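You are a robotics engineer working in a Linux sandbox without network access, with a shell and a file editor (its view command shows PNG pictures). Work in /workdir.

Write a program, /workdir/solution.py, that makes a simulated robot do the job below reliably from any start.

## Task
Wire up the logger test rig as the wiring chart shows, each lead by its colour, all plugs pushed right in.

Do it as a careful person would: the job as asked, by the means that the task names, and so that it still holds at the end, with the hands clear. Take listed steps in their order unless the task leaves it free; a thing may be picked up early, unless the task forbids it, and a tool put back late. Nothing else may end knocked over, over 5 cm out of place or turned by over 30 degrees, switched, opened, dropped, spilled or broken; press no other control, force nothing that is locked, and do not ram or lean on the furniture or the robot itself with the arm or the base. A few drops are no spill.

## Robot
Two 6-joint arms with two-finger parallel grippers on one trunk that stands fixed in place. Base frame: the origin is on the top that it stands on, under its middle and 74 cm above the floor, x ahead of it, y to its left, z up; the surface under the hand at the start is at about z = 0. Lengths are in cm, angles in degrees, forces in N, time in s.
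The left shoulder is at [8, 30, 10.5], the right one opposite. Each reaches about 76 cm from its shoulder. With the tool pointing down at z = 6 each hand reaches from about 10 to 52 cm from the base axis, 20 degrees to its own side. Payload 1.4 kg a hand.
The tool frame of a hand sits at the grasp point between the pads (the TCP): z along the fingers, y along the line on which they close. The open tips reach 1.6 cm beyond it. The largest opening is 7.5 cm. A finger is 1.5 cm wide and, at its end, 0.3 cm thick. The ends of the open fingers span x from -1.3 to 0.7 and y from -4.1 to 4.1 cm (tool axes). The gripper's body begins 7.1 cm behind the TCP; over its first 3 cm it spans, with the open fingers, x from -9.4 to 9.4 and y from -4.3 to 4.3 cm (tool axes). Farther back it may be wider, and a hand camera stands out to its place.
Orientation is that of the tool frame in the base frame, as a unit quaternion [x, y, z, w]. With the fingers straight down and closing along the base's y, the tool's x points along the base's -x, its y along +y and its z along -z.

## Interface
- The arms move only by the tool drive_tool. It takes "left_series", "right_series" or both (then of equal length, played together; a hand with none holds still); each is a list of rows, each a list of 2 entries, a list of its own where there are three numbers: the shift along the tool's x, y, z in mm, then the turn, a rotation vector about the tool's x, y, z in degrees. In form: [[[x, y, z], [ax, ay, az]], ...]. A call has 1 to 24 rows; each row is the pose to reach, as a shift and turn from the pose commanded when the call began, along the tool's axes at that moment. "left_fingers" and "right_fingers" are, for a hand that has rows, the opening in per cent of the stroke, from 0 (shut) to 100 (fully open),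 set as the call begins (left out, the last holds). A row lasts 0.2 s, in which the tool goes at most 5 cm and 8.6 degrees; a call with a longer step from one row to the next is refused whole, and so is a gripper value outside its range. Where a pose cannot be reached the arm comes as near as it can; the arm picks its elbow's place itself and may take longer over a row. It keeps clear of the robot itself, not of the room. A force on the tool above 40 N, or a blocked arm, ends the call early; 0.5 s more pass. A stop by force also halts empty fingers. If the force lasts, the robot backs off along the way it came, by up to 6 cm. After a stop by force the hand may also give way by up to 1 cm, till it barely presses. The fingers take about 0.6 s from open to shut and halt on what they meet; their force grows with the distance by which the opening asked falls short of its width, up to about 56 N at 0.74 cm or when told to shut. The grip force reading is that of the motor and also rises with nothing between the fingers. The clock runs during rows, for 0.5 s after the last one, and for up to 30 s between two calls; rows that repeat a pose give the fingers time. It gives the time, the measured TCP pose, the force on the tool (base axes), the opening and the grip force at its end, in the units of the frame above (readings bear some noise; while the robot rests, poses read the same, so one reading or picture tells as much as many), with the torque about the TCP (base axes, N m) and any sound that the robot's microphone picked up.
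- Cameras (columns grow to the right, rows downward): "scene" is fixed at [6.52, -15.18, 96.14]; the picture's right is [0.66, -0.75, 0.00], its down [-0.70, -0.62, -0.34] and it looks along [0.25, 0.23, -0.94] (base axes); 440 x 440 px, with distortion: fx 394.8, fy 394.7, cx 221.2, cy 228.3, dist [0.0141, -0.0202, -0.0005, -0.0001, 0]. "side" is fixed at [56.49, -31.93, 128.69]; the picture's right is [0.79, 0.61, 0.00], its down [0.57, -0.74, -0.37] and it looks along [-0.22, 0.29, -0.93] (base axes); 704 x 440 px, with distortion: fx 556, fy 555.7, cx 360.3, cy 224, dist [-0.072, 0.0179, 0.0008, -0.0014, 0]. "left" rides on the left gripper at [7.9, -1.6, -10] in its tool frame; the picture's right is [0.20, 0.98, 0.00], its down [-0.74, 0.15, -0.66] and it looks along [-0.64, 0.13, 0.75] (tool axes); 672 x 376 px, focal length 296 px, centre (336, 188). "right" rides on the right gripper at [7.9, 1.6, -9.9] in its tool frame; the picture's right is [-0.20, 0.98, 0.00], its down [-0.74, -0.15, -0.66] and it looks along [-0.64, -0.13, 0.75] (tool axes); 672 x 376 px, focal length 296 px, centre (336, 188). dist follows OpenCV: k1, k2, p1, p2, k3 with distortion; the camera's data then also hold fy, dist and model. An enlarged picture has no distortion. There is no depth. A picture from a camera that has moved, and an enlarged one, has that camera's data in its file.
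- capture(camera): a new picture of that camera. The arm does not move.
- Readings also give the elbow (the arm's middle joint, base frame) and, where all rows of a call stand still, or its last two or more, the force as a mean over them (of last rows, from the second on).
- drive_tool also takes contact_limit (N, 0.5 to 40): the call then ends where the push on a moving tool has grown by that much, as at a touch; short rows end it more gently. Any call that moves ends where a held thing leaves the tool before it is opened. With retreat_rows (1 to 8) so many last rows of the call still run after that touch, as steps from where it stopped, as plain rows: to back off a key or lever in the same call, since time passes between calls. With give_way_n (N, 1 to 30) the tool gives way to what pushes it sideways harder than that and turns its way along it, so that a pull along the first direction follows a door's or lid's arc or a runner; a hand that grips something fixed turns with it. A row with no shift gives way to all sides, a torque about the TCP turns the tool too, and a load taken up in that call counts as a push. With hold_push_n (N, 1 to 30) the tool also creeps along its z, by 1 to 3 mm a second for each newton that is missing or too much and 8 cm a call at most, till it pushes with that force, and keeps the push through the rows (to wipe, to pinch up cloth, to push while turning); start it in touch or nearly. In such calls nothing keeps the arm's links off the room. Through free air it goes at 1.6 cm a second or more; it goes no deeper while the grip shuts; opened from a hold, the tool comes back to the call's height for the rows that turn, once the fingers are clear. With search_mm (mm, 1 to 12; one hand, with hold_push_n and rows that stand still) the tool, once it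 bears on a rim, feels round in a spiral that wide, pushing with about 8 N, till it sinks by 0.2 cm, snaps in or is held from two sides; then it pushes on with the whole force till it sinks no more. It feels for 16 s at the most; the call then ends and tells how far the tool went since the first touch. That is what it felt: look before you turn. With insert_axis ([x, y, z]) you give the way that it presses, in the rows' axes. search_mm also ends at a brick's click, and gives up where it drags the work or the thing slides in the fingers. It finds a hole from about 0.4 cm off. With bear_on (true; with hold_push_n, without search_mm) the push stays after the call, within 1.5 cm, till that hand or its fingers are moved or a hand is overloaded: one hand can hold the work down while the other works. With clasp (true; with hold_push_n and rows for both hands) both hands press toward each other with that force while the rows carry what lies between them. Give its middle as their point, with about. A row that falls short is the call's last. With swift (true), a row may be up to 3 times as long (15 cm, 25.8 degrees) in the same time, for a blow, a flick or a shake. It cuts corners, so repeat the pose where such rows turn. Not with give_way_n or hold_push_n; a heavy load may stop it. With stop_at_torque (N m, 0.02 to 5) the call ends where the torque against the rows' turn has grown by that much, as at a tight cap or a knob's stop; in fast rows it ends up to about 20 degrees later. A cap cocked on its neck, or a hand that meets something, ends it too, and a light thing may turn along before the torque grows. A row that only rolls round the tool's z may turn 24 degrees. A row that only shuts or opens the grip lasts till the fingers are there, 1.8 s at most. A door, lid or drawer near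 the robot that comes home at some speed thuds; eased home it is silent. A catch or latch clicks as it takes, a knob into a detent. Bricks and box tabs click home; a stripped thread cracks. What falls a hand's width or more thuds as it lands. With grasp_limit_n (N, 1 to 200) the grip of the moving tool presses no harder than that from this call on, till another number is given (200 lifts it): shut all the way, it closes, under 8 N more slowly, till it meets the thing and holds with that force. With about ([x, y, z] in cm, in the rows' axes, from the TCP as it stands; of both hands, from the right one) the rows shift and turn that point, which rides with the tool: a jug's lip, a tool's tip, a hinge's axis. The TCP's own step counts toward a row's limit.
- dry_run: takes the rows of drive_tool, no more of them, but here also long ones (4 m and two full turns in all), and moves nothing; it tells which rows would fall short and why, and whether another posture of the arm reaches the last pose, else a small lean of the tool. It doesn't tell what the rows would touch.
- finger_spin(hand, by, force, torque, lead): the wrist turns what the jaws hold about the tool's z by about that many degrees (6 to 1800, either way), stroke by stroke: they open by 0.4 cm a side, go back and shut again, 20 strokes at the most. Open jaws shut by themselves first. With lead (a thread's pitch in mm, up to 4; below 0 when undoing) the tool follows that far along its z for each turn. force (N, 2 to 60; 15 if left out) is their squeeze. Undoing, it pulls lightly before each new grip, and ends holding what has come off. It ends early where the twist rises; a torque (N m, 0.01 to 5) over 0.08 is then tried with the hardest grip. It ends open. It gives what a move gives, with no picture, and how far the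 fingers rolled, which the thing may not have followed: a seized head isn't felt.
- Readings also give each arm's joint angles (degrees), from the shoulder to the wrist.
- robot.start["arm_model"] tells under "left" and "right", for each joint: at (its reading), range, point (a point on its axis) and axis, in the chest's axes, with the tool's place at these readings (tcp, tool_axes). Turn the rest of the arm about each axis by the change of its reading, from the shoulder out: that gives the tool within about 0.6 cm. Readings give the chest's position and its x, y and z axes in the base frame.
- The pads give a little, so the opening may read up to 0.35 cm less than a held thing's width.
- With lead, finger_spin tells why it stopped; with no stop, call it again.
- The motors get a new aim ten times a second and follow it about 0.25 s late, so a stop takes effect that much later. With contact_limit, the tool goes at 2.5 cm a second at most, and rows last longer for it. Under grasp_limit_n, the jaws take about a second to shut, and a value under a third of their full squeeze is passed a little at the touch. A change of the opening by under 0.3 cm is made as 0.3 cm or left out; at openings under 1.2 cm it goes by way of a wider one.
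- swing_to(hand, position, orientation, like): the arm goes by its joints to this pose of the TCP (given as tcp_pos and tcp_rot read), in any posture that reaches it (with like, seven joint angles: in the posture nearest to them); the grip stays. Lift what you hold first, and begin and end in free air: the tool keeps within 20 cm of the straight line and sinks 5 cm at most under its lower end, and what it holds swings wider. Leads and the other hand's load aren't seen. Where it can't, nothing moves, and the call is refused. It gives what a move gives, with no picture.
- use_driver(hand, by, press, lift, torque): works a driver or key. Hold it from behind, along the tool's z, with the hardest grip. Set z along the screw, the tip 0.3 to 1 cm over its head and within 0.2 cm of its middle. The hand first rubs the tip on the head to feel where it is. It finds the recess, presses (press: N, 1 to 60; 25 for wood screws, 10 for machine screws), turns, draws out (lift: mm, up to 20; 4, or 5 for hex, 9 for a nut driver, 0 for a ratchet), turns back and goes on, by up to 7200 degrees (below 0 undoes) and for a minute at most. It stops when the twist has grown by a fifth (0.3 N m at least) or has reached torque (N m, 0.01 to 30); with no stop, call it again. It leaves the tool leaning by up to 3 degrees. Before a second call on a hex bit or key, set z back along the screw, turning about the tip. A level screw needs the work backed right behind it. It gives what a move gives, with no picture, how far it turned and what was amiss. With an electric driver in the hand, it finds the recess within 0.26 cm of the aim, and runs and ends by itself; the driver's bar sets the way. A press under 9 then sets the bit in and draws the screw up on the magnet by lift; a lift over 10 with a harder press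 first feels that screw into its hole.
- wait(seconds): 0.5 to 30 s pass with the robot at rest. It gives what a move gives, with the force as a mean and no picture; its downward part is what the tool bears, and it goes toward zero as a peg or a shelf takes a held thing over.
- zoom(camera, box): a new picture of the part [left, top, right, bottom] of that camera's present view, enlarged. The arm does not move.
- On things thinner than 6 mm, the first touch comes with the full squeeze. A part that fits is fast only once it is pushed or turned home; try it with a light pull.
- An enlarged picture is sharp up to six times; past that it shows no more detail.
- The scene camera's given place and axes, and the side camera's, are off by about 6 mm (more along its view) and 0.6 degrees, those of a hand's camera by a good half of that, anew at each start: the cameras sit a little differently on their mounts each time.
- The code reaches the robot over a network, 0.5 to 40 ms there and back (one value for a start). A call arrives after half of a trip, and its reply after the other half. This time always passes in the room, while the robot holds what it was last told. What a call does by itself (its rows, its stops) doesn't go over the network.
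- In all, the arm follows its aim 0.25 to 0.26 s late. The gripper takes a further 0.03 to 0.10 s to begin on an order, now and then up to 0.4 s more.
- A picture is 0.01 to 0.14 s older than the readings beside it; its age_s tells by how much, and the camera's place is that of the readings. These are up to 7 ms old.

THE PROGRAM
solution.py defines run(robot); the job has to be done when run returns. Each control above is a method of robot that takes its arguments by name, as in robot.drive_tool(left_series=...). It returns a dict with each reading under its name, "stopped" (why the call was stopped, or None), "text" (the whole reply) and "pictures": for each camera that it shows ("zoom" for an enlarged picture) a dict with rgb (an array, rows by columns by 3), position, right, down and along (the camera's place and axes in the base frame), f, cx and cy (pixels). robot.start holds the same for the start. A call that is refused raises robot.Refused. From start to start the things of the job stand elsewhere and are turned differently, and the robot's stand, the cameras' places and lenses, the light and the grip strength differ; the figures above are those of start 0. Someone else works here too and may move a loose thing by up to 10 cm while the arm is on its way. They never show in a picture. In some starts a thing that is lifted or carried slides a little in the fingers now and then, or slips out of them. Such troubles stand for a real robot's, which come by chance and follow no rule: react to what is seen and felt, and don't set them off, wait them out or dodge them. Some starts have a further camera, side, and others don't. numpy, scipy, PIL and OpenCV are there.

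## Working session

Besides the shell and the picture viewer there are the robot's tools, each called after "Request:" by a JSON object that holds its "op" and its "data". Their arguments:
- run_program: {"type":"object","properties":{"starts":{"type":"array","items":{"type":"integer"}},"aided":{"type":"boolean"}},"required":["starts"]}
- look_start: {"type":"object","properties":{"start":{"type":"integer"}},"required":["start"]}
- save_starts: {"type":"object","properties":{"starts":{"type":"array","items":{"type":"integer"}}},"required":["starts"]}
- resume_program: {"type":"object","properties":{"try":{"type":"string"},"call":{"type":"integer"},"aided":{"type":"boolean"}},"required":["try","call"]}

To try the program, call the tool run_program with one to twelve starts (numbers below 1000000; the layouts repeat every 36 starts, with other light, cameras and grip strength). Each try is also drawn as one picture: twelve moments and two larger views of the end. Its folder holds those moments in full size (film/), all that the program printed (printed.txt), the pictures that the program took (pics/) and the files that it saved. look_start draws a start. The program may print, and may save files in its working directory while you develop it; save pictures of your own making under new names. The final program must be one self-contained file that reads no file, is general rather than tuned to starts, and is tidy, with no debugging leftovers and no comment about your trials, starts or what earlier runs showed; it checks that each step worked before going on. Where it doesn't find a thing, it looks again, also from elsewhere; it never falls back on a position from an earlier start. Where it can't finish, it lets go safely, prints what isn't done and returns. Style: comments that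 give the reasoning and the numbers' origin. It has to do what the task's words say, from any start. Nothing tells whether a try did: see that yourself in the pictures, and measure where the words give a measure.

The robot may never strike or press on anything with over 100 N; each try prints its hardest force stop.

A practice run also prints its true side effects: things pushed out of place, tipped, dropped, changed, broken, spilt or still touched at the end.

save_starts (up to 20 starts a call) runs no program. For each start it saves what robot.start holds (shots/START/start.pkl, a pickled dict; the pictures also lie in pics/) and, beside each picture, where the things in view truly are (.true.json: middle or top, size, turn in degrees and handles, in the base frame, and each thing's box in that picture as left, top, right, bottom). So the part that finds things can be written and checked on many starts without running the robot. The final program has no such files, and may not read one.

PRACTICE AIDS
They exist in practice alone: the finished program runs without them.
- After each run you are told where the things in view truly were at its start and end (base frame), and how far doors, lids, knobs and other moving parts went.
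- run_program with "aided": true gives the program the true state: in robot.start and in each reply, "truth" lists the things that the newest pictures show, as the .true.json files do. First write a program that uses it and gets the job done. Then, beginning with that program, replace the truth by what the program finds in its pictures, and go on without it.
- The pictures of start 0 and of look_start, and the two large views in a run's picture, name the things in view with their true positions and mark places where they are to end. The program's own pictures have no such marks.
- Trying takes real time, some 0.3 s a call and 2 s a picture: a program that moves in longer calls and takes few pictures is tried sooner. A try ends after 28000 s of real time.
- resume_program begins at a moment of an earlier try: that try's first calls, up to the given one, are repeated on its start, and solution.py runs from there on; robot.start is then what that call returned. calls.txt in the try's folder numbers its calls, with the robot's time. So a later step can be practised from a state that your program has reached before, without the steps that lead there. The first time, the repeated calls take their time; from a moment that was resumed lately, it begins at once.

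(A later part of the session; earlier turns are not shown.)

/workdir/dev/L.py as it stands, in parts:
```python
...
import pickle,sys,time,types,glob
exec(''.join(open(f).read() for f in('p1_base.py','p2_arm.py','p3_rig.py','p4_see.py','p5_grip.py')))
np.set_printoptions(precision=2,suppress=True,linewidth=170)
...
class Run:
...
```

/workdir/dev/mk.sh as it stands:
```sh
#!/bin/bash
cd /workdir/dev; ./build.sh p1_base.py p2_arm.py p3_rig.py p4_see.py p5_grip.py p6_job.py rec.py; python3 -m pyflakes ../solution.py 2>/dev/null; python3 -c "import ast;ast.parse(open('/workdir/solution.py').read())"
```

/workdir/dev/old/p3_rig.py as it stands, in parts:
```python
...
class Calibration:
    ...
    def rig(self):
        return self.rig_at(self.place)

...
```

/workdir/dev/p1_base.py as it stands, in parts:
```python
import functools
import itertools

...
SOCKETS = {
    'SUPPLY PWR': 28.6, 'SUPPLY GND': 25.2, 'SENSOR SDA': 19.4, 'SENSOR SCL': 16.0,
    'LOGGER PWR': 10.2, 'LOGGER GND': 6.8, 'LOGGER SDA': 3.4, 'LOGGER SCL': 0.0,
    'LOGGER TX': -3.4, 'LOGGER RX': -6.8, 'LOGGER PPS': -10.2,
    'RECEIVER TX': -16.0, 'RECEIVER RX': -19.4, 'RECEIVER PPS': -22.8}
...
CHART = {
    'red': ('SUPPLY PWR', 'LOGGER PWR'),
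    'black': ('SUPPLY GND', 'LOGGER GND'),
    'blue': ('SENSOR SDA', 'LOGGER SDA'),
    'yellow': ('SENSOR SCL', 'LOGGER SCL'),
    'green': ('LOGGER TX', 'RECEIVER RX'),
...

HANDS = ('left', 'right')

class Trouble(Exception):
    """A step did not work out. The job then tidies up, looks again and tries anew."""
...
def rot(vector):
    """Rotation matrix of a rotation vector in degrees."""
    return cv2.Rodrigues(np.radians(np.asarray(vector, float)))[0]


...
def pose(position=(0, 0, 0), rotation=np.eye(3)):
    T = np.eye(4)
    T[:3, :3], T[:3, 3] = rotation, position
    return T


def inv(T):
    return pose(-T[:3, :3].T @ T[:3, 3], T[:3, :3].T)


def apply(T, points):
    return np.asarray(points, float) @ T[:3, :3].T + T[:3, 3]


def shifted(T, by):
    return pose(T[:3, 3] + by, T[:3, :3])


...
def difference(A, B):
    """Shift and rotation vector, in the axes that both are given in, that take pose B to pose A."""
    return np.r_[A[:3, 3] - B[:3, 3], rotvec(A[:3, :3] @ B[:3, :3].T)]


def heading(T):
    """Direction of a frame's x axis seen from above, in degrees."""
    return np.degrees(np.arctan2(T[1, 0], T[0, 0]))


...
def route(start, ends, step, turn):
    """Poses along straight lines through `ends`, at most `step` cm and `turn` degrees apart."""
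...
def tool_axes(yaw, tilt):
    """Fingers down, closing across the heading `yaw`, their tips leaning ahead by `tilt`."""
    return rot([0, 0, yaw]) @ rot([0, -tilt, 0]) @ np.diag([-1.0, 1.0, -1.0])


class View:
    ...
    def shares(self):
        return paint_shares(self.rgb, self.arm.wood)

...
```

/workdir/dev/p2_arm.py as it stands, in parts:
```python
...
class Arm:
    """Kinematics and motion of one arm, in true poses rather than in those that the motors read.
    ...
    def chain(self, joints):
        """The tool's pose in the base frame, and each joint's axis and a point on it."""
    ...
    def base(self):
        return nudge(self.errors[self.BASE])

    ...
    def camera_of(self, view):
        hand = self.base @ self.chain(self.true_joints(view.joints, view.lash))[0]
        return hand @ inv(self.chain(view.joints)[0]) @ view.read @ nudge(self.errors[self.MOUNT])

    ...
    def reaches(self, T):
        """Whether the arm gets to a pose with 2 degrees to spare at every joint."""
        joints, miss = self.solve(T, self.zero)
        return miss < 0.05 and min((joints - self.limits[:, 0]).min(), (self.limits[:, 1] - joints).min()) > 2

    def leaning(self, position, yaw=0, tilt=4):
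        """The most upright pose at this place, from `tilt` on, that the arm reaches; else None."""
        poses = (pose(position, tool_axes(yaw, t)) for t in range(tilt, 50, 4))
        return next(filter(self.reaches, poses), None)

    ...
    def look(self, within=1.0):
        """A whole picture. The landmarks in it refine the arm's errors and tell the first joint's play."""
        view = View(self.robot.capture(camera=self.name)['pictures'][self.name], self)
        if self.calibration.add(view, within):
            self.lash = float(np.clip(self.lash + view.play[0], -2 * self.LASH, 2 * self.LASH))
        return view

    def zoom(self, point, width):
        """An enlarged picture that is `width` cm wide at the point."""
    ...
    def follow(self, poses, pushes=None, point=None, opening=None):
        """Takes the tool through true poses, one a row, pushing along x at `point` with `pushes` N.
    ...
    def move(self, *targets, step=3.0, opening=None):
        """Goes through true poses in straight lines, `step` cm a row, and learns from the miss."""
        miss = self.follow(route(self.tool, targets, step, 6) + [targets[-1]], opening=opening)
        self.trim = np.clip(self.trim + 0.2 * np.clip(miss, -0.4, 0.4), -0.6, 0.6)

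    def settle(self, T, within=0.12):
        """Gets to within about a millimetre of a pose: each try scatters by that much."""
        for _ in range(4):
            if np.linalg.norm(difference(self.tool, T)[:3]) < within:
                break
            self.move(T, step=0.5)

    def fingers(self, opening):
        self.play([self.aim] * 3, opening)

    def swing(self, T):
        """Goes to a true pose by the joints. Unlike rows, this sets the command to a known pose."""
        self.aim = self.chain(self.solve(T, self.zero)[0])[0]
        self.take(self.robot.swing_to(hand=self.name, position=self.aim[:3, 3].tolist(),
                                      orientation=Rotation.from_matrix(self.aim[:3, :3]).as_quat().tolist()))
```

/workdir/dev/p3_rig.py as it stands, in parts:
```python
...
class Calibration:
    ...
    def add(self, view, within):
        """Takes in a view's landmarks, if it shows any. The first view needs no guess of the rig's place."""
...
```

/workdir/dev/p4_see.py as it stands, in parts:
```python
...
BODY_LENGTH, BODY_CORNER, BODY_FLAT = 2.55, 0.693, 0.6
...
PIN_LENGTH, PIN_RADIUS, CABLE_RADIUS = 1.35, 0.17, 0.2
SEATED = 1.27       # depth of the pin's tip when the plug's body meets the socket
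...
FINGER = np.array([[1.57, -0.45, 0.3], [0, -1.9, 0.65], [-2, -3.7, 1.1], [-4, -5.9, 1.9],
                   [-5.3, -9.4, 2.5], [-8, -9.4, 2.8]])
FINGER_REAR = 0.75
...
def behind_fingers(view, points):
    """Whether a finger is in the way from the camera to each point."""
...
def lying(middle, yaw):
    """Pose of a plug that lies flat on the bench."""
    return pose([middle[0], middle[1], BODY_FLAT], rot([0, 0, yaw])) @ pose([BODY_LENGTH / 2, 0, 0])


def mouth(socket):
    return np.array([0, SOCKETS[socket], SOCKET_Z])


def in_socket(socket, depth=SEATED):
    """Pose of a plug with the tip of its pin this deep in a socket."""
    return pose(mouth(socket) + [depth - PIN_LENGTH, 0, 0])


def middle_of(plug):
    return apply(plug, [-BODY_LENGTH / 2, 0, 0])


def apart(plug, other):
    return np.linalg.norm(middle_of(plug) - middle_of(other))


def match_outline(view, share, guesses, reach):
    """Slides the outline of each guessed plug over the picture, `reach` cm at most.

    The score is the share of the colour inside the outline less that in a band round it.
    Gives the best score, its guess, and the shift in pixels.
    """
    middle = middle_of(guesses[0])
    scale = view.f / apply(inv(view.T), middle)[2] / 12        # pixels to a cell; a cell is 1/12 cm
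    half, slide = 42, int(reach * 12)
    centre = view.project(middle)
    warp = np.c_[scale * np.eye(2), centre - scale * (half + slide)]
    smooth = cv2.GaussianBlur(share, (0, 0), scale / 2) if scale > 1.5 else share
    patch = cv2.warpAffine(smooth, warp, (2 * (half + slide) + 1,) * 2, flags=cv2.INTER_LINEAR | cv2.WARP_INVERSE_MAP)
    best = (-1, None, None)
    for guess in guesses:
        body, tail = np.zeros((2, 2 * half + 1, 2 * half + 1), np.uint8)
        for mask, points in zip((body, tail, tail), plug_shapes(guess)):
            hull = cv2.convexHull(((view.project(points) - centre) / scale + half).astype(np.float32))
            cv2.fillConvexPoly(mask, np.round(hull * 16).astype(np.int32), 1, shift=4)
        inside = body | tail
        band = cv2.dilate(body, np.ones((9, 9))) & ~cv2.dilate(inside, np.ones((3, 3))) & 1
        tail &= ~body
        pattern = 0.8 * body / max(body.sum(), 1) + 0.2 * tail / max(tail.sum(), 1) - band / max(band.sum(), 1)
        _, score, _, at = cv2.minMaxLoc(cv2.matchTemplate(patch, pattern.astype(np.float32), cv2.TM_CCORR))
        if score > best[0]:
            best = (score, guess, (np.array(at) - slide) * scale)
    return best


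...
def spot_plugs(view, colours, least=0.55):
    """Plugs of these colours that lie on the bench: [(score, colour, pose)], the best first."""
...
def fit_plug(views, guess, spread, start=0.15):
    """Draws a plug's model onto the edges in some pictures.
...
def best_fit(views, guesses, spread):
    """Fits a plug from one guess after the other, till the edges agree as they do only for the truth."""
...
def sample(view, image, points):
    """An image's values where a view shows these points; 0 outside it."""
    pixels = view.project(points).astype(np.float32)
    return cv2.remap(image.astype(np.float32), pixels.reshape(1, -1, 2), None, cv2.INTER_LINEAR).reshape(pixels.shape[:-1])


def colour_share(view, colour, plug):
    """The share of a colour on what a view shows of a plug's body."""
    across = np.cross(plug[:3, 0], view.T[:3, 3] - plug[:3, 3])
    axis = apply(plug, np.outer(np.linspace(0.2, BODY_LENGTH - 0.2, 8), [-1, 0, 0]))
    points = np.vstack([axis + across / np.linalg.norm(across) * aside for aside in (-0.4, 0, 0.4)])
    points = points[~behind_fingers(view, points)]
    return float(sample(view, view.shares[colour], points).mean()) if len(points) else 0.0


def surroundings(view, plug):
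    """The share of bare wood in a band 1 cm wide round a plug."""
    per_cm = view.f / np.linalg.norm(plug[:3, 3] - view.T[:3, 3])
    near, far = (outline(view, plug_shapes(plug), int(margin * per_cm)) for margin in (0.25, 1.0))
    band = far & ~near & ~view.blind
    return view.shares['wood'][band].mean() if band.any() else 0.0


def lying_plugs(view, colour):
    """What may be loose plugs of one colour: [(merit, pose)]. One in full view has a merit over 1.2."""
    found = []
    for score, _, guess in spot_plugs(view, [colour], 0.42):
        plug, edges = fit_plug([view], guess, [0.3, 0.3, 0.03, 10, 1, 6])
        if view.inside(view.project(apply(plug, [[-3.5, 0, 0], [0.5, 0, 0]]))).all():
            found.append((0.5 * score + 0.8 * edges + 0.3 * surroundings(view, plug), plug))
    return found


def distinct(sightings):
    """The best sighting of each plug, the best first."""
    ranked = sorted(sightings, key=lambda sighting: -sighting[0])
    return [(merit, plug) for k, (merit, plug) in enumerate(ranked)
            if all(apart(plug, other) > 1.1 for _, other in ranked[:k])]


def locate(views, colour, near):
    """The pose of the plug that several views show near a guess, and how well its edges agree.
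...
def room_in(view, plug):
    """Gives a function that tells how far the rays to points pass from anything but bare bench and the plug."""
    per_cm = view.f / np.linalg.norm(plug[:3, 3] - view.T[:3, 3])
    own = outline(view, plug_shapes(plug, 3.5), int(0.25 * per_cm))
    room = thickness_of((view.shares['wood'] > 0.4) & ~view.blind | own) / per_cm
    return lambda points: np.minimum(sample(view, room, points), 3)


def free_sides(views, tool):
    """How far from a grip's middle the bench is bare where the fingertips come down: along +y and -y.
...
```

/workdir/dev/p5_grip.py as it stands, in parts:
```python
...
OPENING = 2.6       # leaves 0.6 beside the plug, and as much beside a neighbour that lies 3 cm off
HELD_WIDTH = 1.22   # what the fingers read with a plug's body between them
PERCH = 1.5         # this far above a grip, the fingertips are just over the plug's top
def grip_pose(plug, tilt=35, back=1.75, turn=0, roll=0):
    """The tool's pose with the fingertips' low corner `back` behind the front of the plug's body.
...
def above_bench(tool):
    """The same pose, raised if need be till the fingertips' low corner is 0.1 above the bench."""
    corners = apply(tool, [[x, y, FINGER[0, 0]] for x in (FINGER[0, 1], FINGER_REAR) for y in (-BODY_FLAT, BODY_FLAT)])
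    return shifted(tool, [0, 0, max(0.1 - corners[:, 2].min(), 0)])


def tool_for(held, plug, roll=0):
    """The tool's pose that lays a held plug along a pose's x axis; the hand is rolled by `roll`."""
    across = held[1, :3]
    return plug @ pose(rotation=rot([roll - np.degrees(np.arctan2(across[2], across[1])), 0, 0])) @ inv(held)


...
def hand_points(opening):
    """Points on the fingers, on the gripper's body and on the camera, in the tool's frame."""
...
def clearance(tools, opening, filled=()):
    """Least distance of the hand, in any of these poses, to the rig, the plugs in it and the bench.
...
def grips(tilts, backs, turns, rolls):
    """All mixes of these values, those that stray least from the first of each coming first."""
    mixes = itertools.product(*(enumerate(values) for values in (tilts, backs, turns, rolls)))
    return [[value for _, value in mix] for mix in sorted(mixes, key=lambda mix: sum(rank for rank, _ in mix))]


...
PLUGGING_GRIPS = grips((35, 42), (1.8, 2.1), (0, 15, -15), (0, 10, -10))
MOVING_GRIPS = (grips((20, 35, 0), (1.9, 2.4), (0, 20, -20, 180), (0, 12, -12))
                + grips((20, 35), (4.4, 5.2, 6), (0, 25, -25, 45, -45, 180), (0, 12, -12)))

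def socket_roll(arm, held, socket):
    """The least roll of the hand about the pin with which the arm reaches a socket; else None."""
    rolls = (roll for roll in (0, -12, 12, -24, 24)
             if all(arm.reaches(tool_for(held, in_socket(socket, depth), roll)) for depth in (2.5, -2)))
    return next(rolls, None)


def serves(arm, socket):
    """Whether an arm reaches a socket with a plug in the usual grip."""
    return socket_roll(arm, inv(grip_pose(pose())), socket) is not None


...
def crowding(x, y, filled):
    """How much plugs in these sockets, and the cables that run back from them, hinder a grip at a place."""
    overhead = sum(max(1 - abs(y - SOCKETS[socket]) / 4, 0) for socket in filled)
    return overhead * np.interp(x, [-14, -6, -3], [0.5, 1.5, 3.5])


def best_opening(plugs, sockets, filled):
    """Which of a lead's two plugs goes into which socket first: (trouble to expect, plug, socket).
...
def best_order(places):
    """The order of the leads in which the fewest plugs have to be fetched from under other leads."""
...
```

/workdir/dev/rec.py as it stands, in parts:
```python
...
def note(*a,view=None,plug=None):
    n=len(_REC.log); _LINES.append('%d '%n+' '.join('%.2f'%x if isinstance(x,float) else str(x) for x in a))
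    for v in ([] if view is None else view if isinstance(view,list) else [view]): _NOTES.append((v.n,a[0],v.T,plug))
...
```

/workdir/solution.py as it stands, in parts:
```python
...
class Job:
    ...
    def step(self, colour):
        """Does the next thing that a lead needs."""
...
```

```bash
cd /workdir/dev; python3 - <<'E'
s=open('p5_grip.py').read()
s=s.replace('''MOVING_GRIPS = (grips((20, 35, 0), (1.9, 2.4), (0, 20, -20, 180), (0, 12, -12))
                + grips((20, 35), (4.4, 5.2, 6), (0, 25, -25, 45, -45, 180), (0, 12, -12)))''','''BODY_GRIPS = grips((20, 35, 0), (1.9, 2.4), (0, 20, -20, 180), (0, 12, -12))
CABLE_GRIPS = grips((20, 35), (4.8, 5.5, 6.2), (0, 25, -25, 45, -45, 180), (0, 12, -12))''')
open('p5_grip.py','w').write(s)
s=open('p1_base.py').read()
s=s.replace("import functools\n","import contextlib\nimport functools\n")
s=s.replace('''HANDS = ('left', 'right')''','''COLOUR_OF = {socket: colour for colour, sockets in CHART.items() for socket in sockets}

HANDS = ('left', 'right')''').replace("}\n\nCOLOUR_OF","}\nCOLOUR_OF")
open('p1_base.py','w').write(s)
E
cat > p6_job.py <<'E'


# ---------------------------------------------------------------------------------------------
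# The job
# ---------------------------------------------------------------------------------------------

SAFE_Z = 12.5       # with the tool this high, the fingers and a held plug pass over the rig
CARRY_Z = 7.5       # a plug carried this high passes over those in the sockets, and over their leads
NEAREST_X = -3.5    # no nearer to the rig with an upright hand, or its toe meets the chart behind
WIDE_OPEN = 7.5     # clears the hand camera's view


class Job:
    def __init__(self, robot):
        self.robot = robot
        self.mishaps = (Trouble, robot.Refused)
        self.filled = set()     # sockets with a plug in them
        self.home = set()       # those whose plug was seen to be right in
        self.arms = [Arm(robot, name, self.filled) for name in HANDS]
        self.arm = None         # the one at work; the other waits at the side
        self.held = None        # pose of the held plug in the tool's frame
        self.trail = []         # the tool's poses since it gripped a loose plug
        self.places = {}        # colour: its loose plugs, as last seen
        self.doubted = []       # things that looked like plugs from afar only
        self.tried = []         # where plugs lay when a hand went for them

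    # -- getting about

    def use(self, arm):
        if self.arm is not arm:
            self.park()
            self.arm = arm
        return arm

    def park(self):
        if self.arm:
            self.travel(self.arm.base @ pose([27, 36 * self.arm.side, 17], tool_axes(0, 10)))
        self.arm = None

    def travel(self, target, opening=None):
        """Takes the empty hand to a pose by way of a safe height."""
        tool = self.arm.tool
        ends = [shifted(T, [0, 0, SAFE_Z - T[2, 3]]) for T in (tool, target) if T[2, 3] < SAFE_Z]
        self.arm.move(*ends, target, opening=opening)

    def nearer_arms(self, y):
        return sorted(self.arms, key=lambda arm: -arm.side * (y - arm.base[1, 3]))

    def look_at(self, point, width, back=2.5, aside=0, height=SAFE_Z, arms=None):
        """A whole picture and one `width` cm wide of a point, with the hand `back` behind and `aside` of it.

        Gives None if no arm gets there.
        """
        position = [min(point[0] - back, NEAREST_X), point[1] + aside, height]
        # The camera looks past the fingertips at the bench under them; it sees farther ahead by leaning.
        tilt = int(np.clip(1.6 * (point[0] - position[0]), 4, 30))
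        for arm in arms or self.nearer_arms(point[1]):
            target = arm.leaning(position, tilt=tilt)
            if target is not None:
                self.use(arm)
                self.travel(target, WIDE_OPEN)
                return arm.look(), arm.zoom(np.array(point), width)
        return None

    # -- looking round

    def find_rig(self, arm, other):
        """Looks along the rig's front from high up, from several places if need be."""
        arm.errors[Arm.BASE] = other.errors[Arm.BASE]
        arm.move(shifted(arm.tool, [-4, 0, 3]))
        middle = 3 * bool(other.calibration.sightings)
        for x, y, z in ((-16, 7, 20), (-18, 0, 18), (-20, 14, 18), (-13, 3, 21), (-24, 7, 18)):
            target = arm.leaning([x, middle + y * arm.side, z], tilt=25)
            if target is not None:
                arm.swing(target)
                view = arm.look()
                if arm.calibration.sightings:
                    return view
        raise Trouble('the rig was not found')

    def survey(self):
        """Each arm learns its errors from views of the rig, and sees the leads on its half meanwhile."""
        sightings = {colour: [] for colour in CHART}
        for arm, other in (self.arms, self.arms[::-1]):
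            views = [self.find_rig(self.use(arm), other)]
            # Near and far, turned and upright: that tells the joints' offsets from the camera's.
            for x, y, z, yaw, tilt in ((-10, 10, 8, -20, 35), (-9, 16, 8, 25, 35), (-14, 8, 16, 0, 4),
                                       (-24, 8, 16, 0, 8), (-24, 28, 16, 0, 8), (-14, 28, 16, 0, 4)):
                target = arm.leaning([x, 3 + y * arm.side, z], yaw * arm.side, tilt)
                if target is not None:
                    arm.move(target)
                    views.append(arm.look(1.5))
            for view in views:
                view.T = arm.camera_of(view)
            arm.wood = np.median([wood for wood in map(wood_colour, views) if wood is not None], axis=0)
            for view in views[-4:]:
                for score, colour, plug in spot_plugs(view, list(CHART)):
                    sightings[colour].append((score + 0.5 * surroundings(view, plug), plug))
        self.places = {colour: [plug for _, plug in distinct(seen)[:2]] for colour, seen in sightings.items()}
        note('places', {c: [np.round(p[:2, 3]).tolist() for p in v] for c, v in self.places.items()})

    def find(self, colour):
        """A lead's loose plugs: looks where they should be, from several sides, then all over the bench."""
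        wanted = len(set(CHART[colour]) - self.filled)
        hints = [middle_of(plug) for plug in self.places[colour]]
        hints += [[-6, SOCKETS[socket], BODY_FLAT] for socket in CHART[colour] if socket in self.filled or not hints]
        last = np.mean(hints, axis=0)
        others = sorted(itertools.product((1, -9, -19), (-26, -10, 6, 22, 38), [BODY_FLAT]),
                        key=lambda place: np.linalg.norm(place - last))
        sightings = []
        for count, (place, aside) in enumerate([(last, aside) for aside in (0, 9, -9)] + [(at, 0) for at in others]):
            for view in self.look_at(place, 32, 4, aside, 15) or ():
                sightings += [(merit - 0.15 * times_at(plug, self.doubted), plug) for merit, plug in lying_plugs(view, colour)]
            note('find', colour, [(round(float(m), 2), np.round(p[:2, 3], 1).tolist()) for m, p in distinct(sightings)[:4]])
            # The longer the search, the more it pays to take a close look at something half hidden.
            found = [plug for merit, plug in distinct(sightings)[:wanted] if merit > max(1.15 - 0.07 * count, 0.7)]
            # A plug that hides will come out when the other end of its lead is lifted.
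            if len(found) == wanted or (found and count >= 2):
                return found
        raise Trouble('no loose plug was seen')

    def study(self, colour, guess):
        """Looks at a loose plug from two sides, and from more till there is a free way to it.

        Gives its pose, the whole pictures and the enlarged ones.
        """
        middle, side, pairs = middle_of(guess), self.arm.side, []
        for back, aside in ((2.5, 0), (2.5, 9 * side), (2.5, -9 * side), (12, 0), (10, 9 * side)):
            pairs += filter(None, [self.look_at(middle, 20, back, aside, arms=[self.arm])])
            if len(pairs) > 1 and max(room_in(view, guess)(middle + [0, 0, 1]) for _, view in pairs) > 1.2:
                break
        plug, edges = locate([view for _, view in pairs], colour, guess)
        note('study', colour, middle_of(plug), heading(plug), float(plug[2, 0]), edges, view=[v for _, v in pairs], plug=plug)
        if edges < 0.5:
            self.doubted.append(guess)
            raise Trouble('the plug was not where it had been seen')
        return plug, *zip(*pairs)

    # -- picking up and putting down

    def plan(self, plug, socket, views):
        """How to fetch a plug: the arm, the grip, and the way out (per cm of height).

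        The way is the line of sight that passes farthest from other leads. Where a hand has gone
        for this plug before, it comes another way, or first moves the plug.
        """
        before = times_at(plug, self.tried)
        self.tried.append(plug)
        rooms = [(room_in(view, plug), view.T[:3, 3]) for view in views]
        arms = self.nearer_arms((plug[1, 3] + SOCKETS[socket]) / 2)
        kinds = [PLUGGING_GRIPS, PLUGGING_GRIPS[::-1], BODY_GRIPS, CABLE_GRIPS]
        for grip in itertools.chain(*kinds[before % 4:], *kinds[:before % 4]):
            tool = above_bench(grip_pose(plug, *grip))
            perch = shifted(tool, [0, 0, PERCH])
            if clearance([tool, perch], OPENING, self.filled) < 0.2:
                continue
            tips = apply(perch, [[x, 0, FINGER[0, 0]] for x in (FINGER[0, 1], 0, FINGER_REAR)])
            ways = [(camera - tips[1]) / (camera - tips[1])[2] for _, camera in sorted(rooms, key=lambda r: -r[0](tips).min())]
            ways = [way for way in ways + [np.array([0, 0, 1])]
                    if clearance([shifted(perch, way * k) for k in range(8)], 0, self.filled) > 0.2]
            for way, arm in itertools.product(ways, arms):
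                if arm.reaches(tool) and arm.reaches(shifted(perch, way * 7.5)) and (
                        grip not in PLUGGING_GRIPS or serves(arm, socket)):
                    note('plan', arm.name, grip, way, np.array([r[0](tips).min() for r in rooms]), before)
                    return arm, grip, way
        raise Trouble('the plug lies where no hand gets at it')

    def take_hold(self, colour, plug, grip, way, views):
        """Closes the fingers on a loose plug.

        They come in shut and open only just above it, so that no lead that runs overhead gets between them.
        """
        arm, tool = self.arm, above_bench(grip_pose(plug, *grip))
        narrowest = 0.9 + 1.2 * abs(tool[:3, 1] @ plug[:3, 0])
        left, right = np.minimum(np.maximum(free_sides(views, tool) - 0.6, narrowest), OPENING / 2)
        tool = tool @ pose([0, (left - right) / 2, 0])
        perch = shifted(tool, [0, 0, PERCH])
        self.travel(shifted(perch, way * 7.5), opening=0)
        arm.move(perch, step=1.0)
        arm.fingers(left + right)
        # On their way the fingers may have brushed its lead and shifted it.
        view = arm.zoom(middle_of(plug), 7)
        seen, edges = fit_plug([view], plug, [0.1, 0.3, 0.05, 20, 1, 4], 0.25)
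        note('perch', edges, colour_share(view, colour, plug), difference(seen, plug), np.array([left, right]), view=view, plug=seen)
        if edges > 0.65:
            tool, plug = tool @ pose([0, tool[:3, 1] @ (middle_of(seen) - middle_of(plug)), 0]), seen
        elif colour_share(view, colour, plug) < 0.2:
            raise Trouble('the plug has moved')
        arm.settle(shifted(tool, [0, 0, PERCH]), 0.2)
        arm.move(tool, step=0.5)
        arm.settle(tool, 0.2)
        arm.fingers(0)
        note('closed', arm.opening, difference(arm.tool, tool)[:3])
        if arm.opening < 0.12:
            raise Trouble('the fingers closed on nothing')
        # Closing has pushed the plug to the middle and turned it in line with the pads.
        along = plug[:3, 0] - arm.tool[:3, 1] * (arm.tool[:3, 1] @ plug[:3, 0])
        turn = np.degrees(np.cross(plug[:3, 0], along / np.linalg.norm(along)))
        self.held = inv(arm.tool) @ pose(middle_of(plug), rot(turn) @ plug[:3, :3]) @ pose([BODY_LENGTH / 2, 0, 0])
        self.held[1, 3] = 0
        self.trail = [tool]

    def haul(self, *ends):
        """Moves the held plug 3 cm at a time, and stops if its lead or another has caught.

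        The arm gives about 1 cm to 1.5 N, so it lags long before it would pull a plug out.
        """
        for T in route(self.arm.tool, ends, 3, 15):
            self.arm.move(T, step=1.5)
            lag = np.linalg.norm(difference(self.arm.tool, T)[:3])
            if lag > 0.45:
                note('lag', float(lag), T[:3, 3])
            if lag > 0.9:
                raise Trouble('a lead has caught')
            self.trail.append(T)

    def backed_off(self):
        """The pose that draws the held plug's pin from under whatever crosses it, if there is room for that."""
        tool = self.arm.tool
        backed = shifted(tool, -2 * (tool @ self.held)[:3, 0] * [1, 1, 0] + [0, 0, 0.6])
        fits = clearance([backed], HELD_WIDTH, self.filled) > 0.2 and self.arm.reaches(backed)
        return backed if fits else shifted(tool, [0, 0, 0.6])

    def let_go(self):
        self.trail = []
        self.arm.fingers(OPENING - 0.3)
        self.arm.move(self.arm.tool @ pose([0, 0, -5]), step=1.0)

    def move_aside(self, plug, grip, socket, views):
        """Draws the held plug along under the other leads to a free place, turning it toward the rig."""
        rooms = [room_in(view, plug) for view in views]
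        takers = [arm for arm in self.arms if serves(arm, socket)]

        def merit(place):
            goal = lying(place, 0)
            room = np.mean([room(apply(goal, [[-3, 0, 0], [-1.5, 0, 0], [0, 0, 0]])).min() for room in rooms])
            return (min(room, 2) - crowding(*place, self.filled) - 0.1 * abs(apart(goal, plug) - 5)
                    - 0.03 * abs(place[1] - SOCKETS[socket]) + 3 * any(arm.reaches(grip_pose(goal)) for arm in takers))

        places = sorted(itertools.product((-8, -10, -12), plug[1, 3] + np.arange(-15, 16, 1.5)), key=merit, reverse=True)
        start = self.backed_off()
        for kept, place in itertools.product((0, 0.4, 0.7, 1), places[:20]):
            goal = lying(place, kept * heading(plug))
            end = shifted(above_bench(grip_pose(goal, *grip)), [0, 0, 0.6])
            way = route(start, [end], 1.5, 10)
            if all(map(self.arm.reaches, way[::-3])) and clearance(way, HELD_WIDTH, self.filled) > 0:
                note('aside', np.array(place), kept)
                self.haul(start, end, shifted(end, [0, 0, -0.55]))
                self.let_go()
                return goal
        raise Trouble('there is no better place for the plug')

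    def check_grip(self):
        """Measures how the plug sits between the fingers, in which it may slide and tip."""
        arm = self.arm
        if abs(arm.opening - HELD_WIDTH) > 0.15:
            raise Trouble('the plug has slipped')
        view = arm.zoom(middle_of(arm.tool @ self.held), 6)
        tool = view.T @ inv(arm.camera_on_tool)
        ahead, up = tool @ self.held[:, 0], np.cross(tool[:3, 1], (tool @ self.held)[:3, 0])
        guesses = [pose(middle_of(tool @ self.held) + ahead[:3] * slid + up * sunk, rot(tool[:3, 1] * tipped) @ (tool @ self.held)[:3, :3])
                   @ pose([BODY_LENGTH / 2, 0, 0])
                   for tipped, slid, sunk in itertools.product((0, 10, -10, 22, -22), (0, 0.5, -0.5), (0, 0.25, -0.25))]
        plug, edges = best_fit([view], guesses, [0.3, 0.1, 0.2, 20, 5, 1.5])
        note('grip', edges, difference(plug, tool @ self.held), view=view, plug=plug)
        if edges < 0.55:
            raise Trouble('the plug is not seen clearly in the fingers')
        self.held = inv(tool) @ plug

    # -- plugging in

    def tip(self, socket):
        """Where the held plug's pin ends, counted from the middle of a socket's mouth."""
        return apply(self.arm.tool @ self.held, [PIN_LENGTH, 0, 0]) - mouth(socket)

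    def lead_pin(self, socket, roll, rows):
        """Leads the pin's tip through rows of (depth, left, up, push)."""
        poses = [tool_for(self.held, shifted(in_socket(socket, depth), [0, left, up]), roll) for depth, left, up, _ in rows]
        self.arm.follow(poses, [row[3] for row in rows], mouth(socket))
        return self.tip(socket)

    def carry(self, socket, way):
        """Lifts the held plug out the way the hand came, and brings it before a socket. Gives the hand's roll."""
        arm, start = self.arm, self.backed_off()
        self.haul(start, shifted(start, way * max(CARRY_Z - (start @ self.held)[2, 3], 0)))
        self.check_grip()
        roll = socket_roll(arm, self.held, socket)
        if roll is None:
            raise Trouble('the plug sits askew in the fingers')
        note('room', clearance([tool_for(self.held, in_socket(socket), roll)], HELD_WIDTH), roll)
        target, ends = tool_for(self.held, in_socket(socket, -1.6), roll), []
        for T in (arm.tool, target):        # both ends of the trip along the rig keep 1.5 cm from it
            points = apply(T, hand_points(HELD_WIDTH))
            front = max(points[points[:, 2] < T[2, 3] + 4, 0].max(), (T @ self.held)[0, 3] + PIN_LENGTH)
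            ends.append(shifted(T, [min(-1.5 - front, 0), 0, CARRY_Z - (T @ self.held)[2, 3]]))
        self.haul(*ends, target)
        return roll

    def enter(self, socket, roll):
        """Gets the pin into the hole, which takes it from 0.2 cm off at most.

        Straight at it first, then feeling round in a spiral, then about points round the aim.
        """
        arm = self.arm
        straight = [(-0.3, 0, 0, 0), (-0.1, 0, 0, 1), (0.1, 0, 0, 2)]
        spiral = [(min(0.15 * k - 0.3, 0.15), 0.025 * k * np.cos(k), 0.025 * k * np.sin(k), min(0.5 * k, 1.5))
                  for k in range(22)]
        aims = [(0, 0)] * 3 + [(0, 0.25), (0, -0.25), (0.25, 0), (-0.25, 0)]
        for count, aim in enumerate(aims):
            arm.look(0.6)
            self.check_grip()
            arm.settle(tool_for(self.held, shifted(in_socket(socket, -0.55), [0, *aim]), roll))
            rows = np.array((spiral if count > 1 else straight) + [(0.3, 0, 0, 3)] * 2) + [0, *aim, 0]
            depth, left, up = self.lead_pin(socket, roll, rows)
            note('tap', socket, np.array([depth, left, up]))
            # On the rim the tip stays at -0.1; in the hole it runs freely to 0.3, and 7 N take it to 0.8.
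            if 0.08 < depth < 0.7:
                depth, *aside = self.lead_pin(socket, roll, [(0.5, left, up, 5), (0.7, left, up, 7), (0.7, left, up, 7)])
                note('in', depth, np.array(aside))
                if depth > 0.5 and np.hypot(aside[0] - left, aside[1] - up) < 0.3:
                    return
            self.lead_pin(socket, roll, [(0, left, up, 0), (-0.4, left, up, -1), (-0.8, 0, 0, -1), (-1.2, 0, 0, 0)])
        raise Trouble(f'the pin did not find {socket}')

    def push_home(self, socket, roll):
        """Pushes harder step by step till the plug snaps in, which takes about 14 N, and eases off."""
        left, up = np.clip(self.tip(socket)[1:], -0.15, 0.15)
        with contextlib.suppress(Trouble):      # a plug that goes no farther reads as a blocked arm
            for push in (10, 13, 15, 17, 19, 22):
                depth = min(self.tip(socket)[0] + 0.3, SEATED)
                tip = self.lead_pin(socket, roll, [(depth, left, up, push - 1), (depth, left, up, push)])
                note('push', push, tip, self.arm.heard)
                if 'snap' in self.arm.heard:
                    break
            depth = min(self.tip(socket)[0], SEATED)
            self.lead_pin(socket, roll, [(depth, left, up, push * share) for share in (0.7, 0.4, 0.1, 0)])
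        self.let_go()

    def inspect(self, socket):
        """Looks down on a socket, and notes whether its plug is in it and right in. Gives the plug's depth."""
        guesses = [in_socket(socket, SEATED - out) for out in (0, 0.35, 0.7, 1.05)]
        fits = [(0, 0)]
        for aside in (0, 7, -7):
            for view in (self.look_at(middle_of(guesses[0]), 9, 2, aside) or ())[1:]:
                plug, edges = best_fit([view], guesses, [0.25, 0.04, 0.04, 20, 1.5, 1.5])
                share = colour_share(view, COLOUR_OF[socket], plug)
                note('inspect', socket, float(plug[0, 3] + PIN_LENGTH), edges, share, view=view, plug=plug)
                fits.append((edges * (share > 0.4), plug[0, 3] + PIN_LENGTH))
            if max(fits)[0] > 0.7:
                break
        edges, depth = max(fits)
        self.filled.discard(socket)
        self.home.discard(socket)
        if edges > 0.55:
            self.filled.add(socket)
            if depth > SEATED - 0.2:        # short of its snap, a plug stands out by 0.4 or more
                self.home.add(socket)
        return depth

    def push_again(self, socket, depth):
        """Grips a plug that stands out of its socket well back, and pushes it home."""
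        self.held = inv(grip_pose(pose(), 38, 2.1))
        for arm in self.nearer_arms(SOCKETS[socket]):
            roll = socket_roll(arm, self.held, socket)
            if roll is not None:
                tool = tool_for(self.held, in_socket(socket, depth), roll)
                self.use(arm)
                self.travel(tool @ pose([0, 0, -3]), OPENING - 0.3)
                arm.move(tool, step=1.0)
                arm.settle(tool)
                arm.fingers(0)
                return self.push_home(socket, roll)
        raise Trouble(f'no arm reaches {socket}')

    # -- the whole

    def place_plug(self, colour):
        """Takes one of a lead's loose plugs to its socket, or, if it lies badly, to a better place."""
        sockets = [socket for socket in CHART[colour] if socket not in self.filled]
        plugs = self.places[colour] = self.find(colour)
        if len(plugs) == 2:
            _, guess, socket = best_opening(plugs, sockets, self.filled)
        else:
            guess, socket = plugs[0], min(sockets, key=lambda socket: abs(SOCKETS[socket] - plugs[0][1, 3]))
        arms = self.nearer_arms(guess[1, 3])
        self.use(next((arm for arm in arms if arm.reaches(grip_pose(guess)) and serves(arm, socket)), arms[0]))
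        plug, wholes, views = self.study(colour, guess)
        arm, grip, way = self.plan(plug, socket, views)
        self.use(arm)
        self.take_hold(colour, plug, grip, way, views)
        others = [other for other in plugs if other is not guess]
        # Any other width means that the plug is pinched askew, or together with a cable.
        if grip not in PLUGGING_GRIPS or abs(arm.opening - HELD_WIDTH) > 0.1:
            self.places[colour] = others + [self.move_aside(plug, grip, socket, wholes)]
            return
        roll = self.carry(socket, way)
        self.enter(socket, roll)
        self.places[colour], self.trail = others, []
        self.filled.add(socket)
        self.push_home(socket, roll)

    def advance(self, colour):
        """Does the next thing that a lead needs."""
        for socket in set(CHART[colour]) & self.filled - self.home:
            depth = self.inspect(socket)
            if socket in self.filled - self.home:
                return self.push_again(socket, depth)
        if not set(CHART[colour]) <= self.home:
            self.place_plug(colour)

    def attempt(self, step, subject):
        """Does a step. If it fails, a held plug goes back the way it came, and the hand comes up empty."""
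        try:
            step(subject)
        except self.mishaps as trouble:
            note('TROUBLE', subject, trouble)
            with contextlib.suppress(*self.mishaps):
                if self.trail and self.arm.opening > 0.12:
                    self.arm.move(*self.trail[::-1], step=1.5)
            with contextlib.suppress(*self.mishaps):
                if self.arm and (self.trail or self.arm.tool[2, 3] < SAFE_Z - 1):
                    self.let_go()

    def run(self):
        self.survey()
        order = best_order(self.places)
        note('order', order)
        for _ in range(3):
            for colour in order:
                for _ in range(8):
                    self.attempt(self.advance, colour)
            # Work on later leads may have pulled at earlier ones, so every socket is checked again.
            for socket in SOCKETS:
                self.attempt(self.inspect, socket)
            note('round', len(self.home))
            if len(self.home) == len(SOCKETS):
                break


def run(robot):
    job = Job(robot)
    try:
        job.run()
    except job.mishaps as trouble:
        print(f'Stopped: {trouble}.')
    with contextlib.suppress(*job.mishaps):
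        job.park()
    missing = [f'the {COLOUR_OF[socket]} plug in {socket}' for socket in SOCKETS if socket not in job.home]
    print('Not done: ' + ', '.join(missing) + '.' if missing else 'All 14 plugs are right in.')
E
python3 - <<'E'
s=open('p4_see.py').read()
s=s.replace('''def match_outline(''','''def times_at(plug, others):
    """How many of some poses are this plug's, to within its own width."""
    return sum(apart(plug, other) < 1.2 for other in others)


def match_outline(''')
open('p4_see.py','w').write(s)
E
./mk.sh
cat > t_lp.py <<'E'
from L import *
R=Run(sys.argv[1])
for n in map(int,sys.argv[2].split(',')):
    v=R.view(min(R.calls,key=lambda c:abs(c-n))); t=time.time()
    print(n,v.f, end=' ')
    for c in CHART:
        o=[]
        for score,_,g in spot_plugs(v,[c],0.42):
            p,e=fit_plug([v],g,[0.3,0.3,0.03,10,1,6]); w=surroundings(v,p)
            o.append('%.2f(%.2f %.2f %.2f)@%.0f,%.0f'%(0.5*score+0.8*e+0.3*w,score,e,w,*p[:2,3]))
        if o: print('\n  ',c,*o,end='')
    print(' t%.1f'%(time.time()-t))
E
python3 t_lp.py 015_start17 88,117,203,295,329,478
```

```text
88 582.6 
   black 1.42(0.78 0.93 0.97)@-9,7 1.39(0.74 0.91 0.99)@-9,9
   orange 1.49(0.93 0.92 0.96)@-5,-0 1.49(0.93 0.93 0.96)@-6,-4 t0.6
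117 296.5 
   black 1.37(0.75 0.88 0.97)@-8,7 1.31(0.71 0.83 0.97)@-9,9 1.08(0.42 0.72 0.96)@-4,-34
   yellow 1.47(0.97 0.87 0.96)@-5,17 1.45(0.96 0.85 0.96)@-5,13 0.91(0.59 0.46 0.81)@-9,18
   green 1.37(0.90 0.83 0.88)@-8,-20 1.21(0.74 0.71 0.90)@-6,-24
   orange 1.38(0.96 0.81 0.86)@-3,-4 1.03(0.58 0.63 0.77)@-2,-7 0.95(0.56 0.54 0.78)@-7,-7 0.85(0.45 0.49 0.77)@-8,-7 0.91(0.44 0.50 0.96)@-16,-4
   white 1.17(0.74 0.64 0.98)@-3,-43 1.18(0.66 0.69 0.98)@-2,-38 0.88(0.65 0.52 0.46)@-9,-32 1.20(0.61 0.75 0.99)@-2,-32 t1.5
203 296.5 
   red 1.36(0.94 0.76 0.94)@-10,22 1.34(0.93 0.74 0.95)@-10,25
   black 1.26(0.80 0.77 0.80)@-8,8 1.27(0.79 0.78 0.81)@-9,9
   blue 1.17(0.51 0.83 0.85)@7,34
   yellow 0.90(0.50 0.53 0.77)@-3,-3
   orange 1.05(0.73 0.61 0.64)@-1,-4 1.11(0.45 0.82 0.75)@-2,-9 0.86(0.45 0.53 0.69)@-5,-8 0.86(0.44 0.48 0.85)@-6,-6
   white 0.91(0.49 0.54 0.79)@-6,9 t1.0
295 296.5 
   red 1.41(0.92 0.84 0.96)@-8,19 1.05(0.49 0.75 0.68)@0,33
   black 1.29(0.80 0.80 0.84)@-10,9 1.31(0.79 0.84 0.83)@-8,8
   blue 1.04(0.49 0.67 0.85)@5,39
   yellow 1.05(0.60 0.60 0.93)@-2,17 0.94(0.49 0.51 0.93)@-6,16
   orange 1.28(0.76 0.82 0.81)@-1,-4 0.96(0.61 0.50 0.85)@-3,-7 0.83(0.47 0.45 0.79)@-2,-8 0.87(0.42 0.53 0.80)@-15,-4
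   white 0.94(0.53 0.53 0.82)@-2,-13 0.89(0.46 0.50 0.88)@-6,-13 0.78(0.42 0.39 0.85)@-9,-13 t1.2
329 296.5 
   red 1.43(0.92 0.86 0.96)@-8,19 1.02(0.47 0.75 0.61)@0,33
   black 1.37(0.75 0.90 0.91)@-7,13
   blue 1.06(0.51 0.68 0.86)@5,39
   yellow 1.05(0.60 0.59 0.94)@-2,17
   orange 1.28(0.80 0.79 0.84)@-1,-4 1.08(0.54 0.70 0.85)@-4,-7 0.87(0.48 0.49 0.78)@-2,-8
   white 0.94(0.52 0.56 0.80)@-2,-14 0.92(0.46 0.54 0.88)@-6,-13 0.88(0.44 0.52 0.82)@-8,-13 t1.1
478 577.5 
   green 1.48(0.95 0.93 0.87)@-6,-24 1.31(0.81 0.80 0.87)@-8,-20
   white 0.90(0.58 0.53 0.60)@-9,-31 1.11(0.57 0.66 0.99)@-2,-42 0.86(0.46 0.45 0.90)@-2,-9 0.89(0.45 0.56 0.74)@-3,-23 1.07(0.43 0.70 0.99)@-4,-30 t0.7
```

```bash
cd /workdir/dev; python3 - <<'E'
s=open('p4_see.py').read()
s=s.replace('''def colour_share(view, colour, plug):
    """The share of a colour on what a view shows of a plug's body."""
    across = np.cross(plug[:3, 0], view.T[:3, 3] - plug[:3, 3])
    axis = apply(plug, np.outer(np.linspace(0.2, BODY_LENGTH - 0.2, 8), [-1, 0, 0]))
    points = np.vstack([axis + across / np.linalg.norm(across) * aside for aside in (-0.4, 0, 0.4)])
    points = points[~behind_fingers(view, points)]
    return float(sample(view, view.shares[colour], points).mean()) if len(points) else 0.0
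''','''def colour_share(view, colour, plug, backs=(0.2, BODY_LENGTH - 0.2), radius=0.4):
    """The share of a colour on what a view shows of a plug's body, or of another stretch of its axis."""
    across = np.cross(plug[:3, 0], view.T[:3, 3] - plug[:3, 3])
    axis = apply(plug, np.outer(np.linspace(*backs, 8), [-1, 0, 0]))
    points = np.vstack([axis + across / np.linalg.norm(across) * aside for aside in (-radius, 0, radius)])
    points = points[~behind_fingers(view, points)]
    return float(sample(view, view.shares[colour], points).mean()) if len(points) else 0.0


def cable_share(view, colour, plug):
    """The same behind the plug's cone. The cable tells a plug from a spacer or a part of a circuit board."""
    return colour_share(view, colour, plug, (3.4, 4.6), 0.08)
''')
s=s.replace('''            found.append((0.5 * score + 0.8 * edges + 0.3 * surroundings(view, plug), plug))''','''            merit = 0.5 * score + 0.7 * edges + 0.2 * surroundings(view, plug) + 0.25 * cable_share(view, colour, plug)
            found.append((merit, plug))''')
open('p4_see.py','w').write(s)
s=open('p6_job.py').read()
s=s.replace('''        note('study', colour, middle_of(plug), heading(plug), float(plug[2, 0]), edges, view=[v for _, v in pairs], plug=plug)
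        if edges < 0.5:''','''        cable = max((cable_share(view, colour, plug) for _, view in pairs), default=0)
        note('study', colour, middle_of(plug), heading(plug), float(plug[2, 0]), edges, cable, view=[v for _, v in pairs], plug=plug)
        if edges < 0.5 or cable < 0.4:''')
open('p6_job.py','w').write(s)
s=open('t_lp.py').read()
s=s.replace("o.append('%.2f(%.2f %.2f %.2f)@%.0f,%.0f'%(0.5*score+0.8*e+0.3*w,score,e,w,*p[:2,3]))","k=cable_share(v,c,p); o.append('%.2f(%.2f)@%.0f,%.0f'%(0.5*score+0.7*e+0.2*w+.25*k,k,*p[:2,3]))")
open('t_lp.py','w').write(s)
E
./mk.sh; python3 t_lp.py 015_start17 117,203,478
```

```text
117 296.5 
   black 1.42(0.94)@-8,7 1.36(0.92)@-9,9 0.96(0.21)@-4,-34
   yellow 1.54(1.00)@-5,17 1.52(1.00)@-5,13 1.03(1.00)@-9,18
   green 1.31(0.41)@-8,-20 1.29(0.98)@-6,-24
   orange 1.46(0.99)@-3,-4 1.13(0.99)@-2,-7 1.06(1.00)@-7,-7 0.97(1.00)@-8,-7 1.01(1.00)@-16,-4
   white 1.23(0.87)@-3,-43 1.09(0.31)@-2,-38 1.03(1.00)@-9,-32 1.04(0.05)@-2,-32 t1.6
203 296.5 
   red 1.43(0.98)@-10,22 1.38(0.85)@-10,25
   black 1.33(0.91)@-8,8 1.35(0.97)@-9,9
   blue 1.15(0.59)@7,34
   yellow 0.77(0.00)@-3,-3
   orange 1.02(0.40)@-1,-4 1.15(0.77)@-2,-9 0.99(1.00)@-5,-8 0.95(0.91)@-6,-6
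   white 0.94(0.64)@-6,9 t1.1
478 577.5 
   green 1.55(1.00)@-6,-24 1.39(1.00)@-8,-20
   white 1.02(0.95)@-9,-31 0.94(0.00)@-2,-42 0.73(0.00)@-2,-9 0.77(0.03)@-3,-23 0.90(0.00)@-4,-30 t0.7
```

Request:
{"op": "run_program", "data": {"starts": [0,17], "aided": true}}

```text
start 0: the program ran to its end; ended at 1491 s after 1464 calls; force stops 0; side effects: none; picture: runs/016_start0/film.png
truly, at the start (base frame, cm): red patch lead middle [26.1, 23.4, 0.3]; red patch plug middle [36.5, 24.6, 0.6], turned -95.0 degrees; red patch plug middle [36.2, 20.6, 0.6], turned -95.0 degrees; black patch lead middle [29.1, 7.3, 0.3]; black patch plug middle [39.5, 8.0, 0.6], turned -98.0 degrees; black patch plug middle [39.3, 4.0, 0.6], turned -99.0 degrees; blue patch lead middle [29.3, 32.4, 0.3]; blue patch plug middle [39.7, 34.4, 0.6], turned -90.0 degrees; blue patch plug middle [39.7, 30.4, 0.6], turned -90.0 degrees; yellow patch lead middle [26.5, 15.0, 0.3]; yellow patch plug middle [37.2, 16.4, 0.6], turned -87.0 degrees; yellow patch plug middle [36.3, 12.9, 0.6], turned -92.0 degrees; green patch lead middle [26.7, -19.4, 0.3]; green patch plug middle [37.2, -20.2, 0.6], turned -105.0 degrees; green patch plug middle [36.1, -24.1, 0.6], turned -105.0 degrees; orange patch lead middle [25.7, -3.8, 0.3]
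truly, at the end (base frame, cm): red patch lead middle [35.3, 19.8, 2.8]; red patch plug middle [44.2, 30.5, 4.6], turned -91.0 degrees; red patch plug middle [43.8, 12.1, 4.6], turned -92.0 degrees; black patch lead middle [36.4, 17.5, 2.2]; black patch plug middle [43.7, 8.7, 4.6], turned -92.0 degrees; black patch plug middle [44.2, 27.1, 4.6], turned -91.0 degrees; blue patch lead middle [35.2, 14.0, 2.9]; blue patch plug middle [43.7, 5.3, 4.6], turned -92.0 degrees; blue patch plug middle [43.9, 21.3, 4.6], turned -91.0 degrees; yellow patch lead middle [26.8, 20.1, 0.3]; yellow patch plug middle [37.2, 15.5, 0.6], turned -112.0 degrees; yellow patch plug middle [31.9, 11.6, 0.6], turned -132.0 degrees; green patch lead middle [35.4, -11.8, 3.1]; green patch plug middle [43.1, -17.5, 4.6], turned -91.0 degrees; green patch plug middle [43.5, -1.5, 4.6], turned -91.0 degrees; orange patch lead middle [33.5, -9.7, 2.5]
Not done: the yellow plug in SENSOR SCL, the yellow plug in LOGGER SCL.

start 17: the program ran to its end; ended at 1151 s after 1063 calls; force stops 0; side effects: none; picture: runs/016_start17/film.png
truly, at the start (base frame, cm): red patch lead middle [19.0, 18.0, 0.3]; red patch plug middle [28.7, 22.8, 0.6], turned -71.0 degrees; red patch plug middle [29.0, 19.3, 0.6], turned -73.0 degrees; black patch lead middle [20.9, 1.3, 0.3]; black patch plug middle [29.9, 6.8, 0.6], turned -65.0 degrees; black patch plug middle [30.6, 4.1, 0.6], turned -63.0 degrees; blue patch lead middle [34.8, 34.9, 0.3]; blue patch plug middle [45.1, 36.9, 0.6], turned -90.0 degrees; blue patch plug middle [45.1, 32.9, 0.6], turned -90.0 degrees; yellow patch lead middle [23.9, 13.4, 0.4]; yellow patch plug middle [34.1, 15.4, 0.6], turned -90.0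 degrees; yellow patch plug middle [34.1, 11.4, 0.6], turned -90.0 degrees; green patch lead middle [23.9, -28.6, 0.3]; green patch plug middle [32.4, -22.4, 0.6], turned -65.0 degrees; green patch plug middle [34.1, -26.1, 0.6], turned -65.0 degrees; orange patch lead middle [23.8, -3.4, 0.3]
truly, at the end (base frame, cm): red patch lead middle [29.8, 17.4, 2.5]; red patch plug middle [38.4, 26.8, 4.6], turned -88.0 degrees; red patch plug middle [39.0, 8.4, 4.6], turned -89.0 degrees; black patch lead middle [28.7, 0.2, 1.6]; black patch plug middle [30.7, 6.5, 0.7], turned -102.0 degrees; black patch plug middle [39.1, 5.0, 4.6], turned -88.0 degrees; blue patch lead middle [31.3, 9.8, 2.5]; blue patch plug middle [39.1, 1.7, 4.6], turned -89.0 degrees; blue patch plug middle [38.7, 17.6, 4.6], turned -88.0 degrees; yellow patch lead middle [29.8, 5.9, 2.4]; yellow patch plug middle [38.8, 14.2, 4.6], turned -88.0 degrees; yellow patch plug middle [39.2, -1.8, 4.6], turned -89.0 degrees; green patch lead middle [22.6, -28.2, 0.3]; green patch plug middle [29.6, -21.2, 0.6], turned -65.0 degrees; green patch plug middle [33.8, -26.1, 0.6], turned -72.0 degrees; orange patch lead middle [31.6, -10.5, 2.7]
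Not done: the black plug in SUPPLY GND, the green plug in LOGGER TX, the white plug in LOGGER PPS, the green plug in RECEIVER RX, the white plug in RECEIVER PPS.
```

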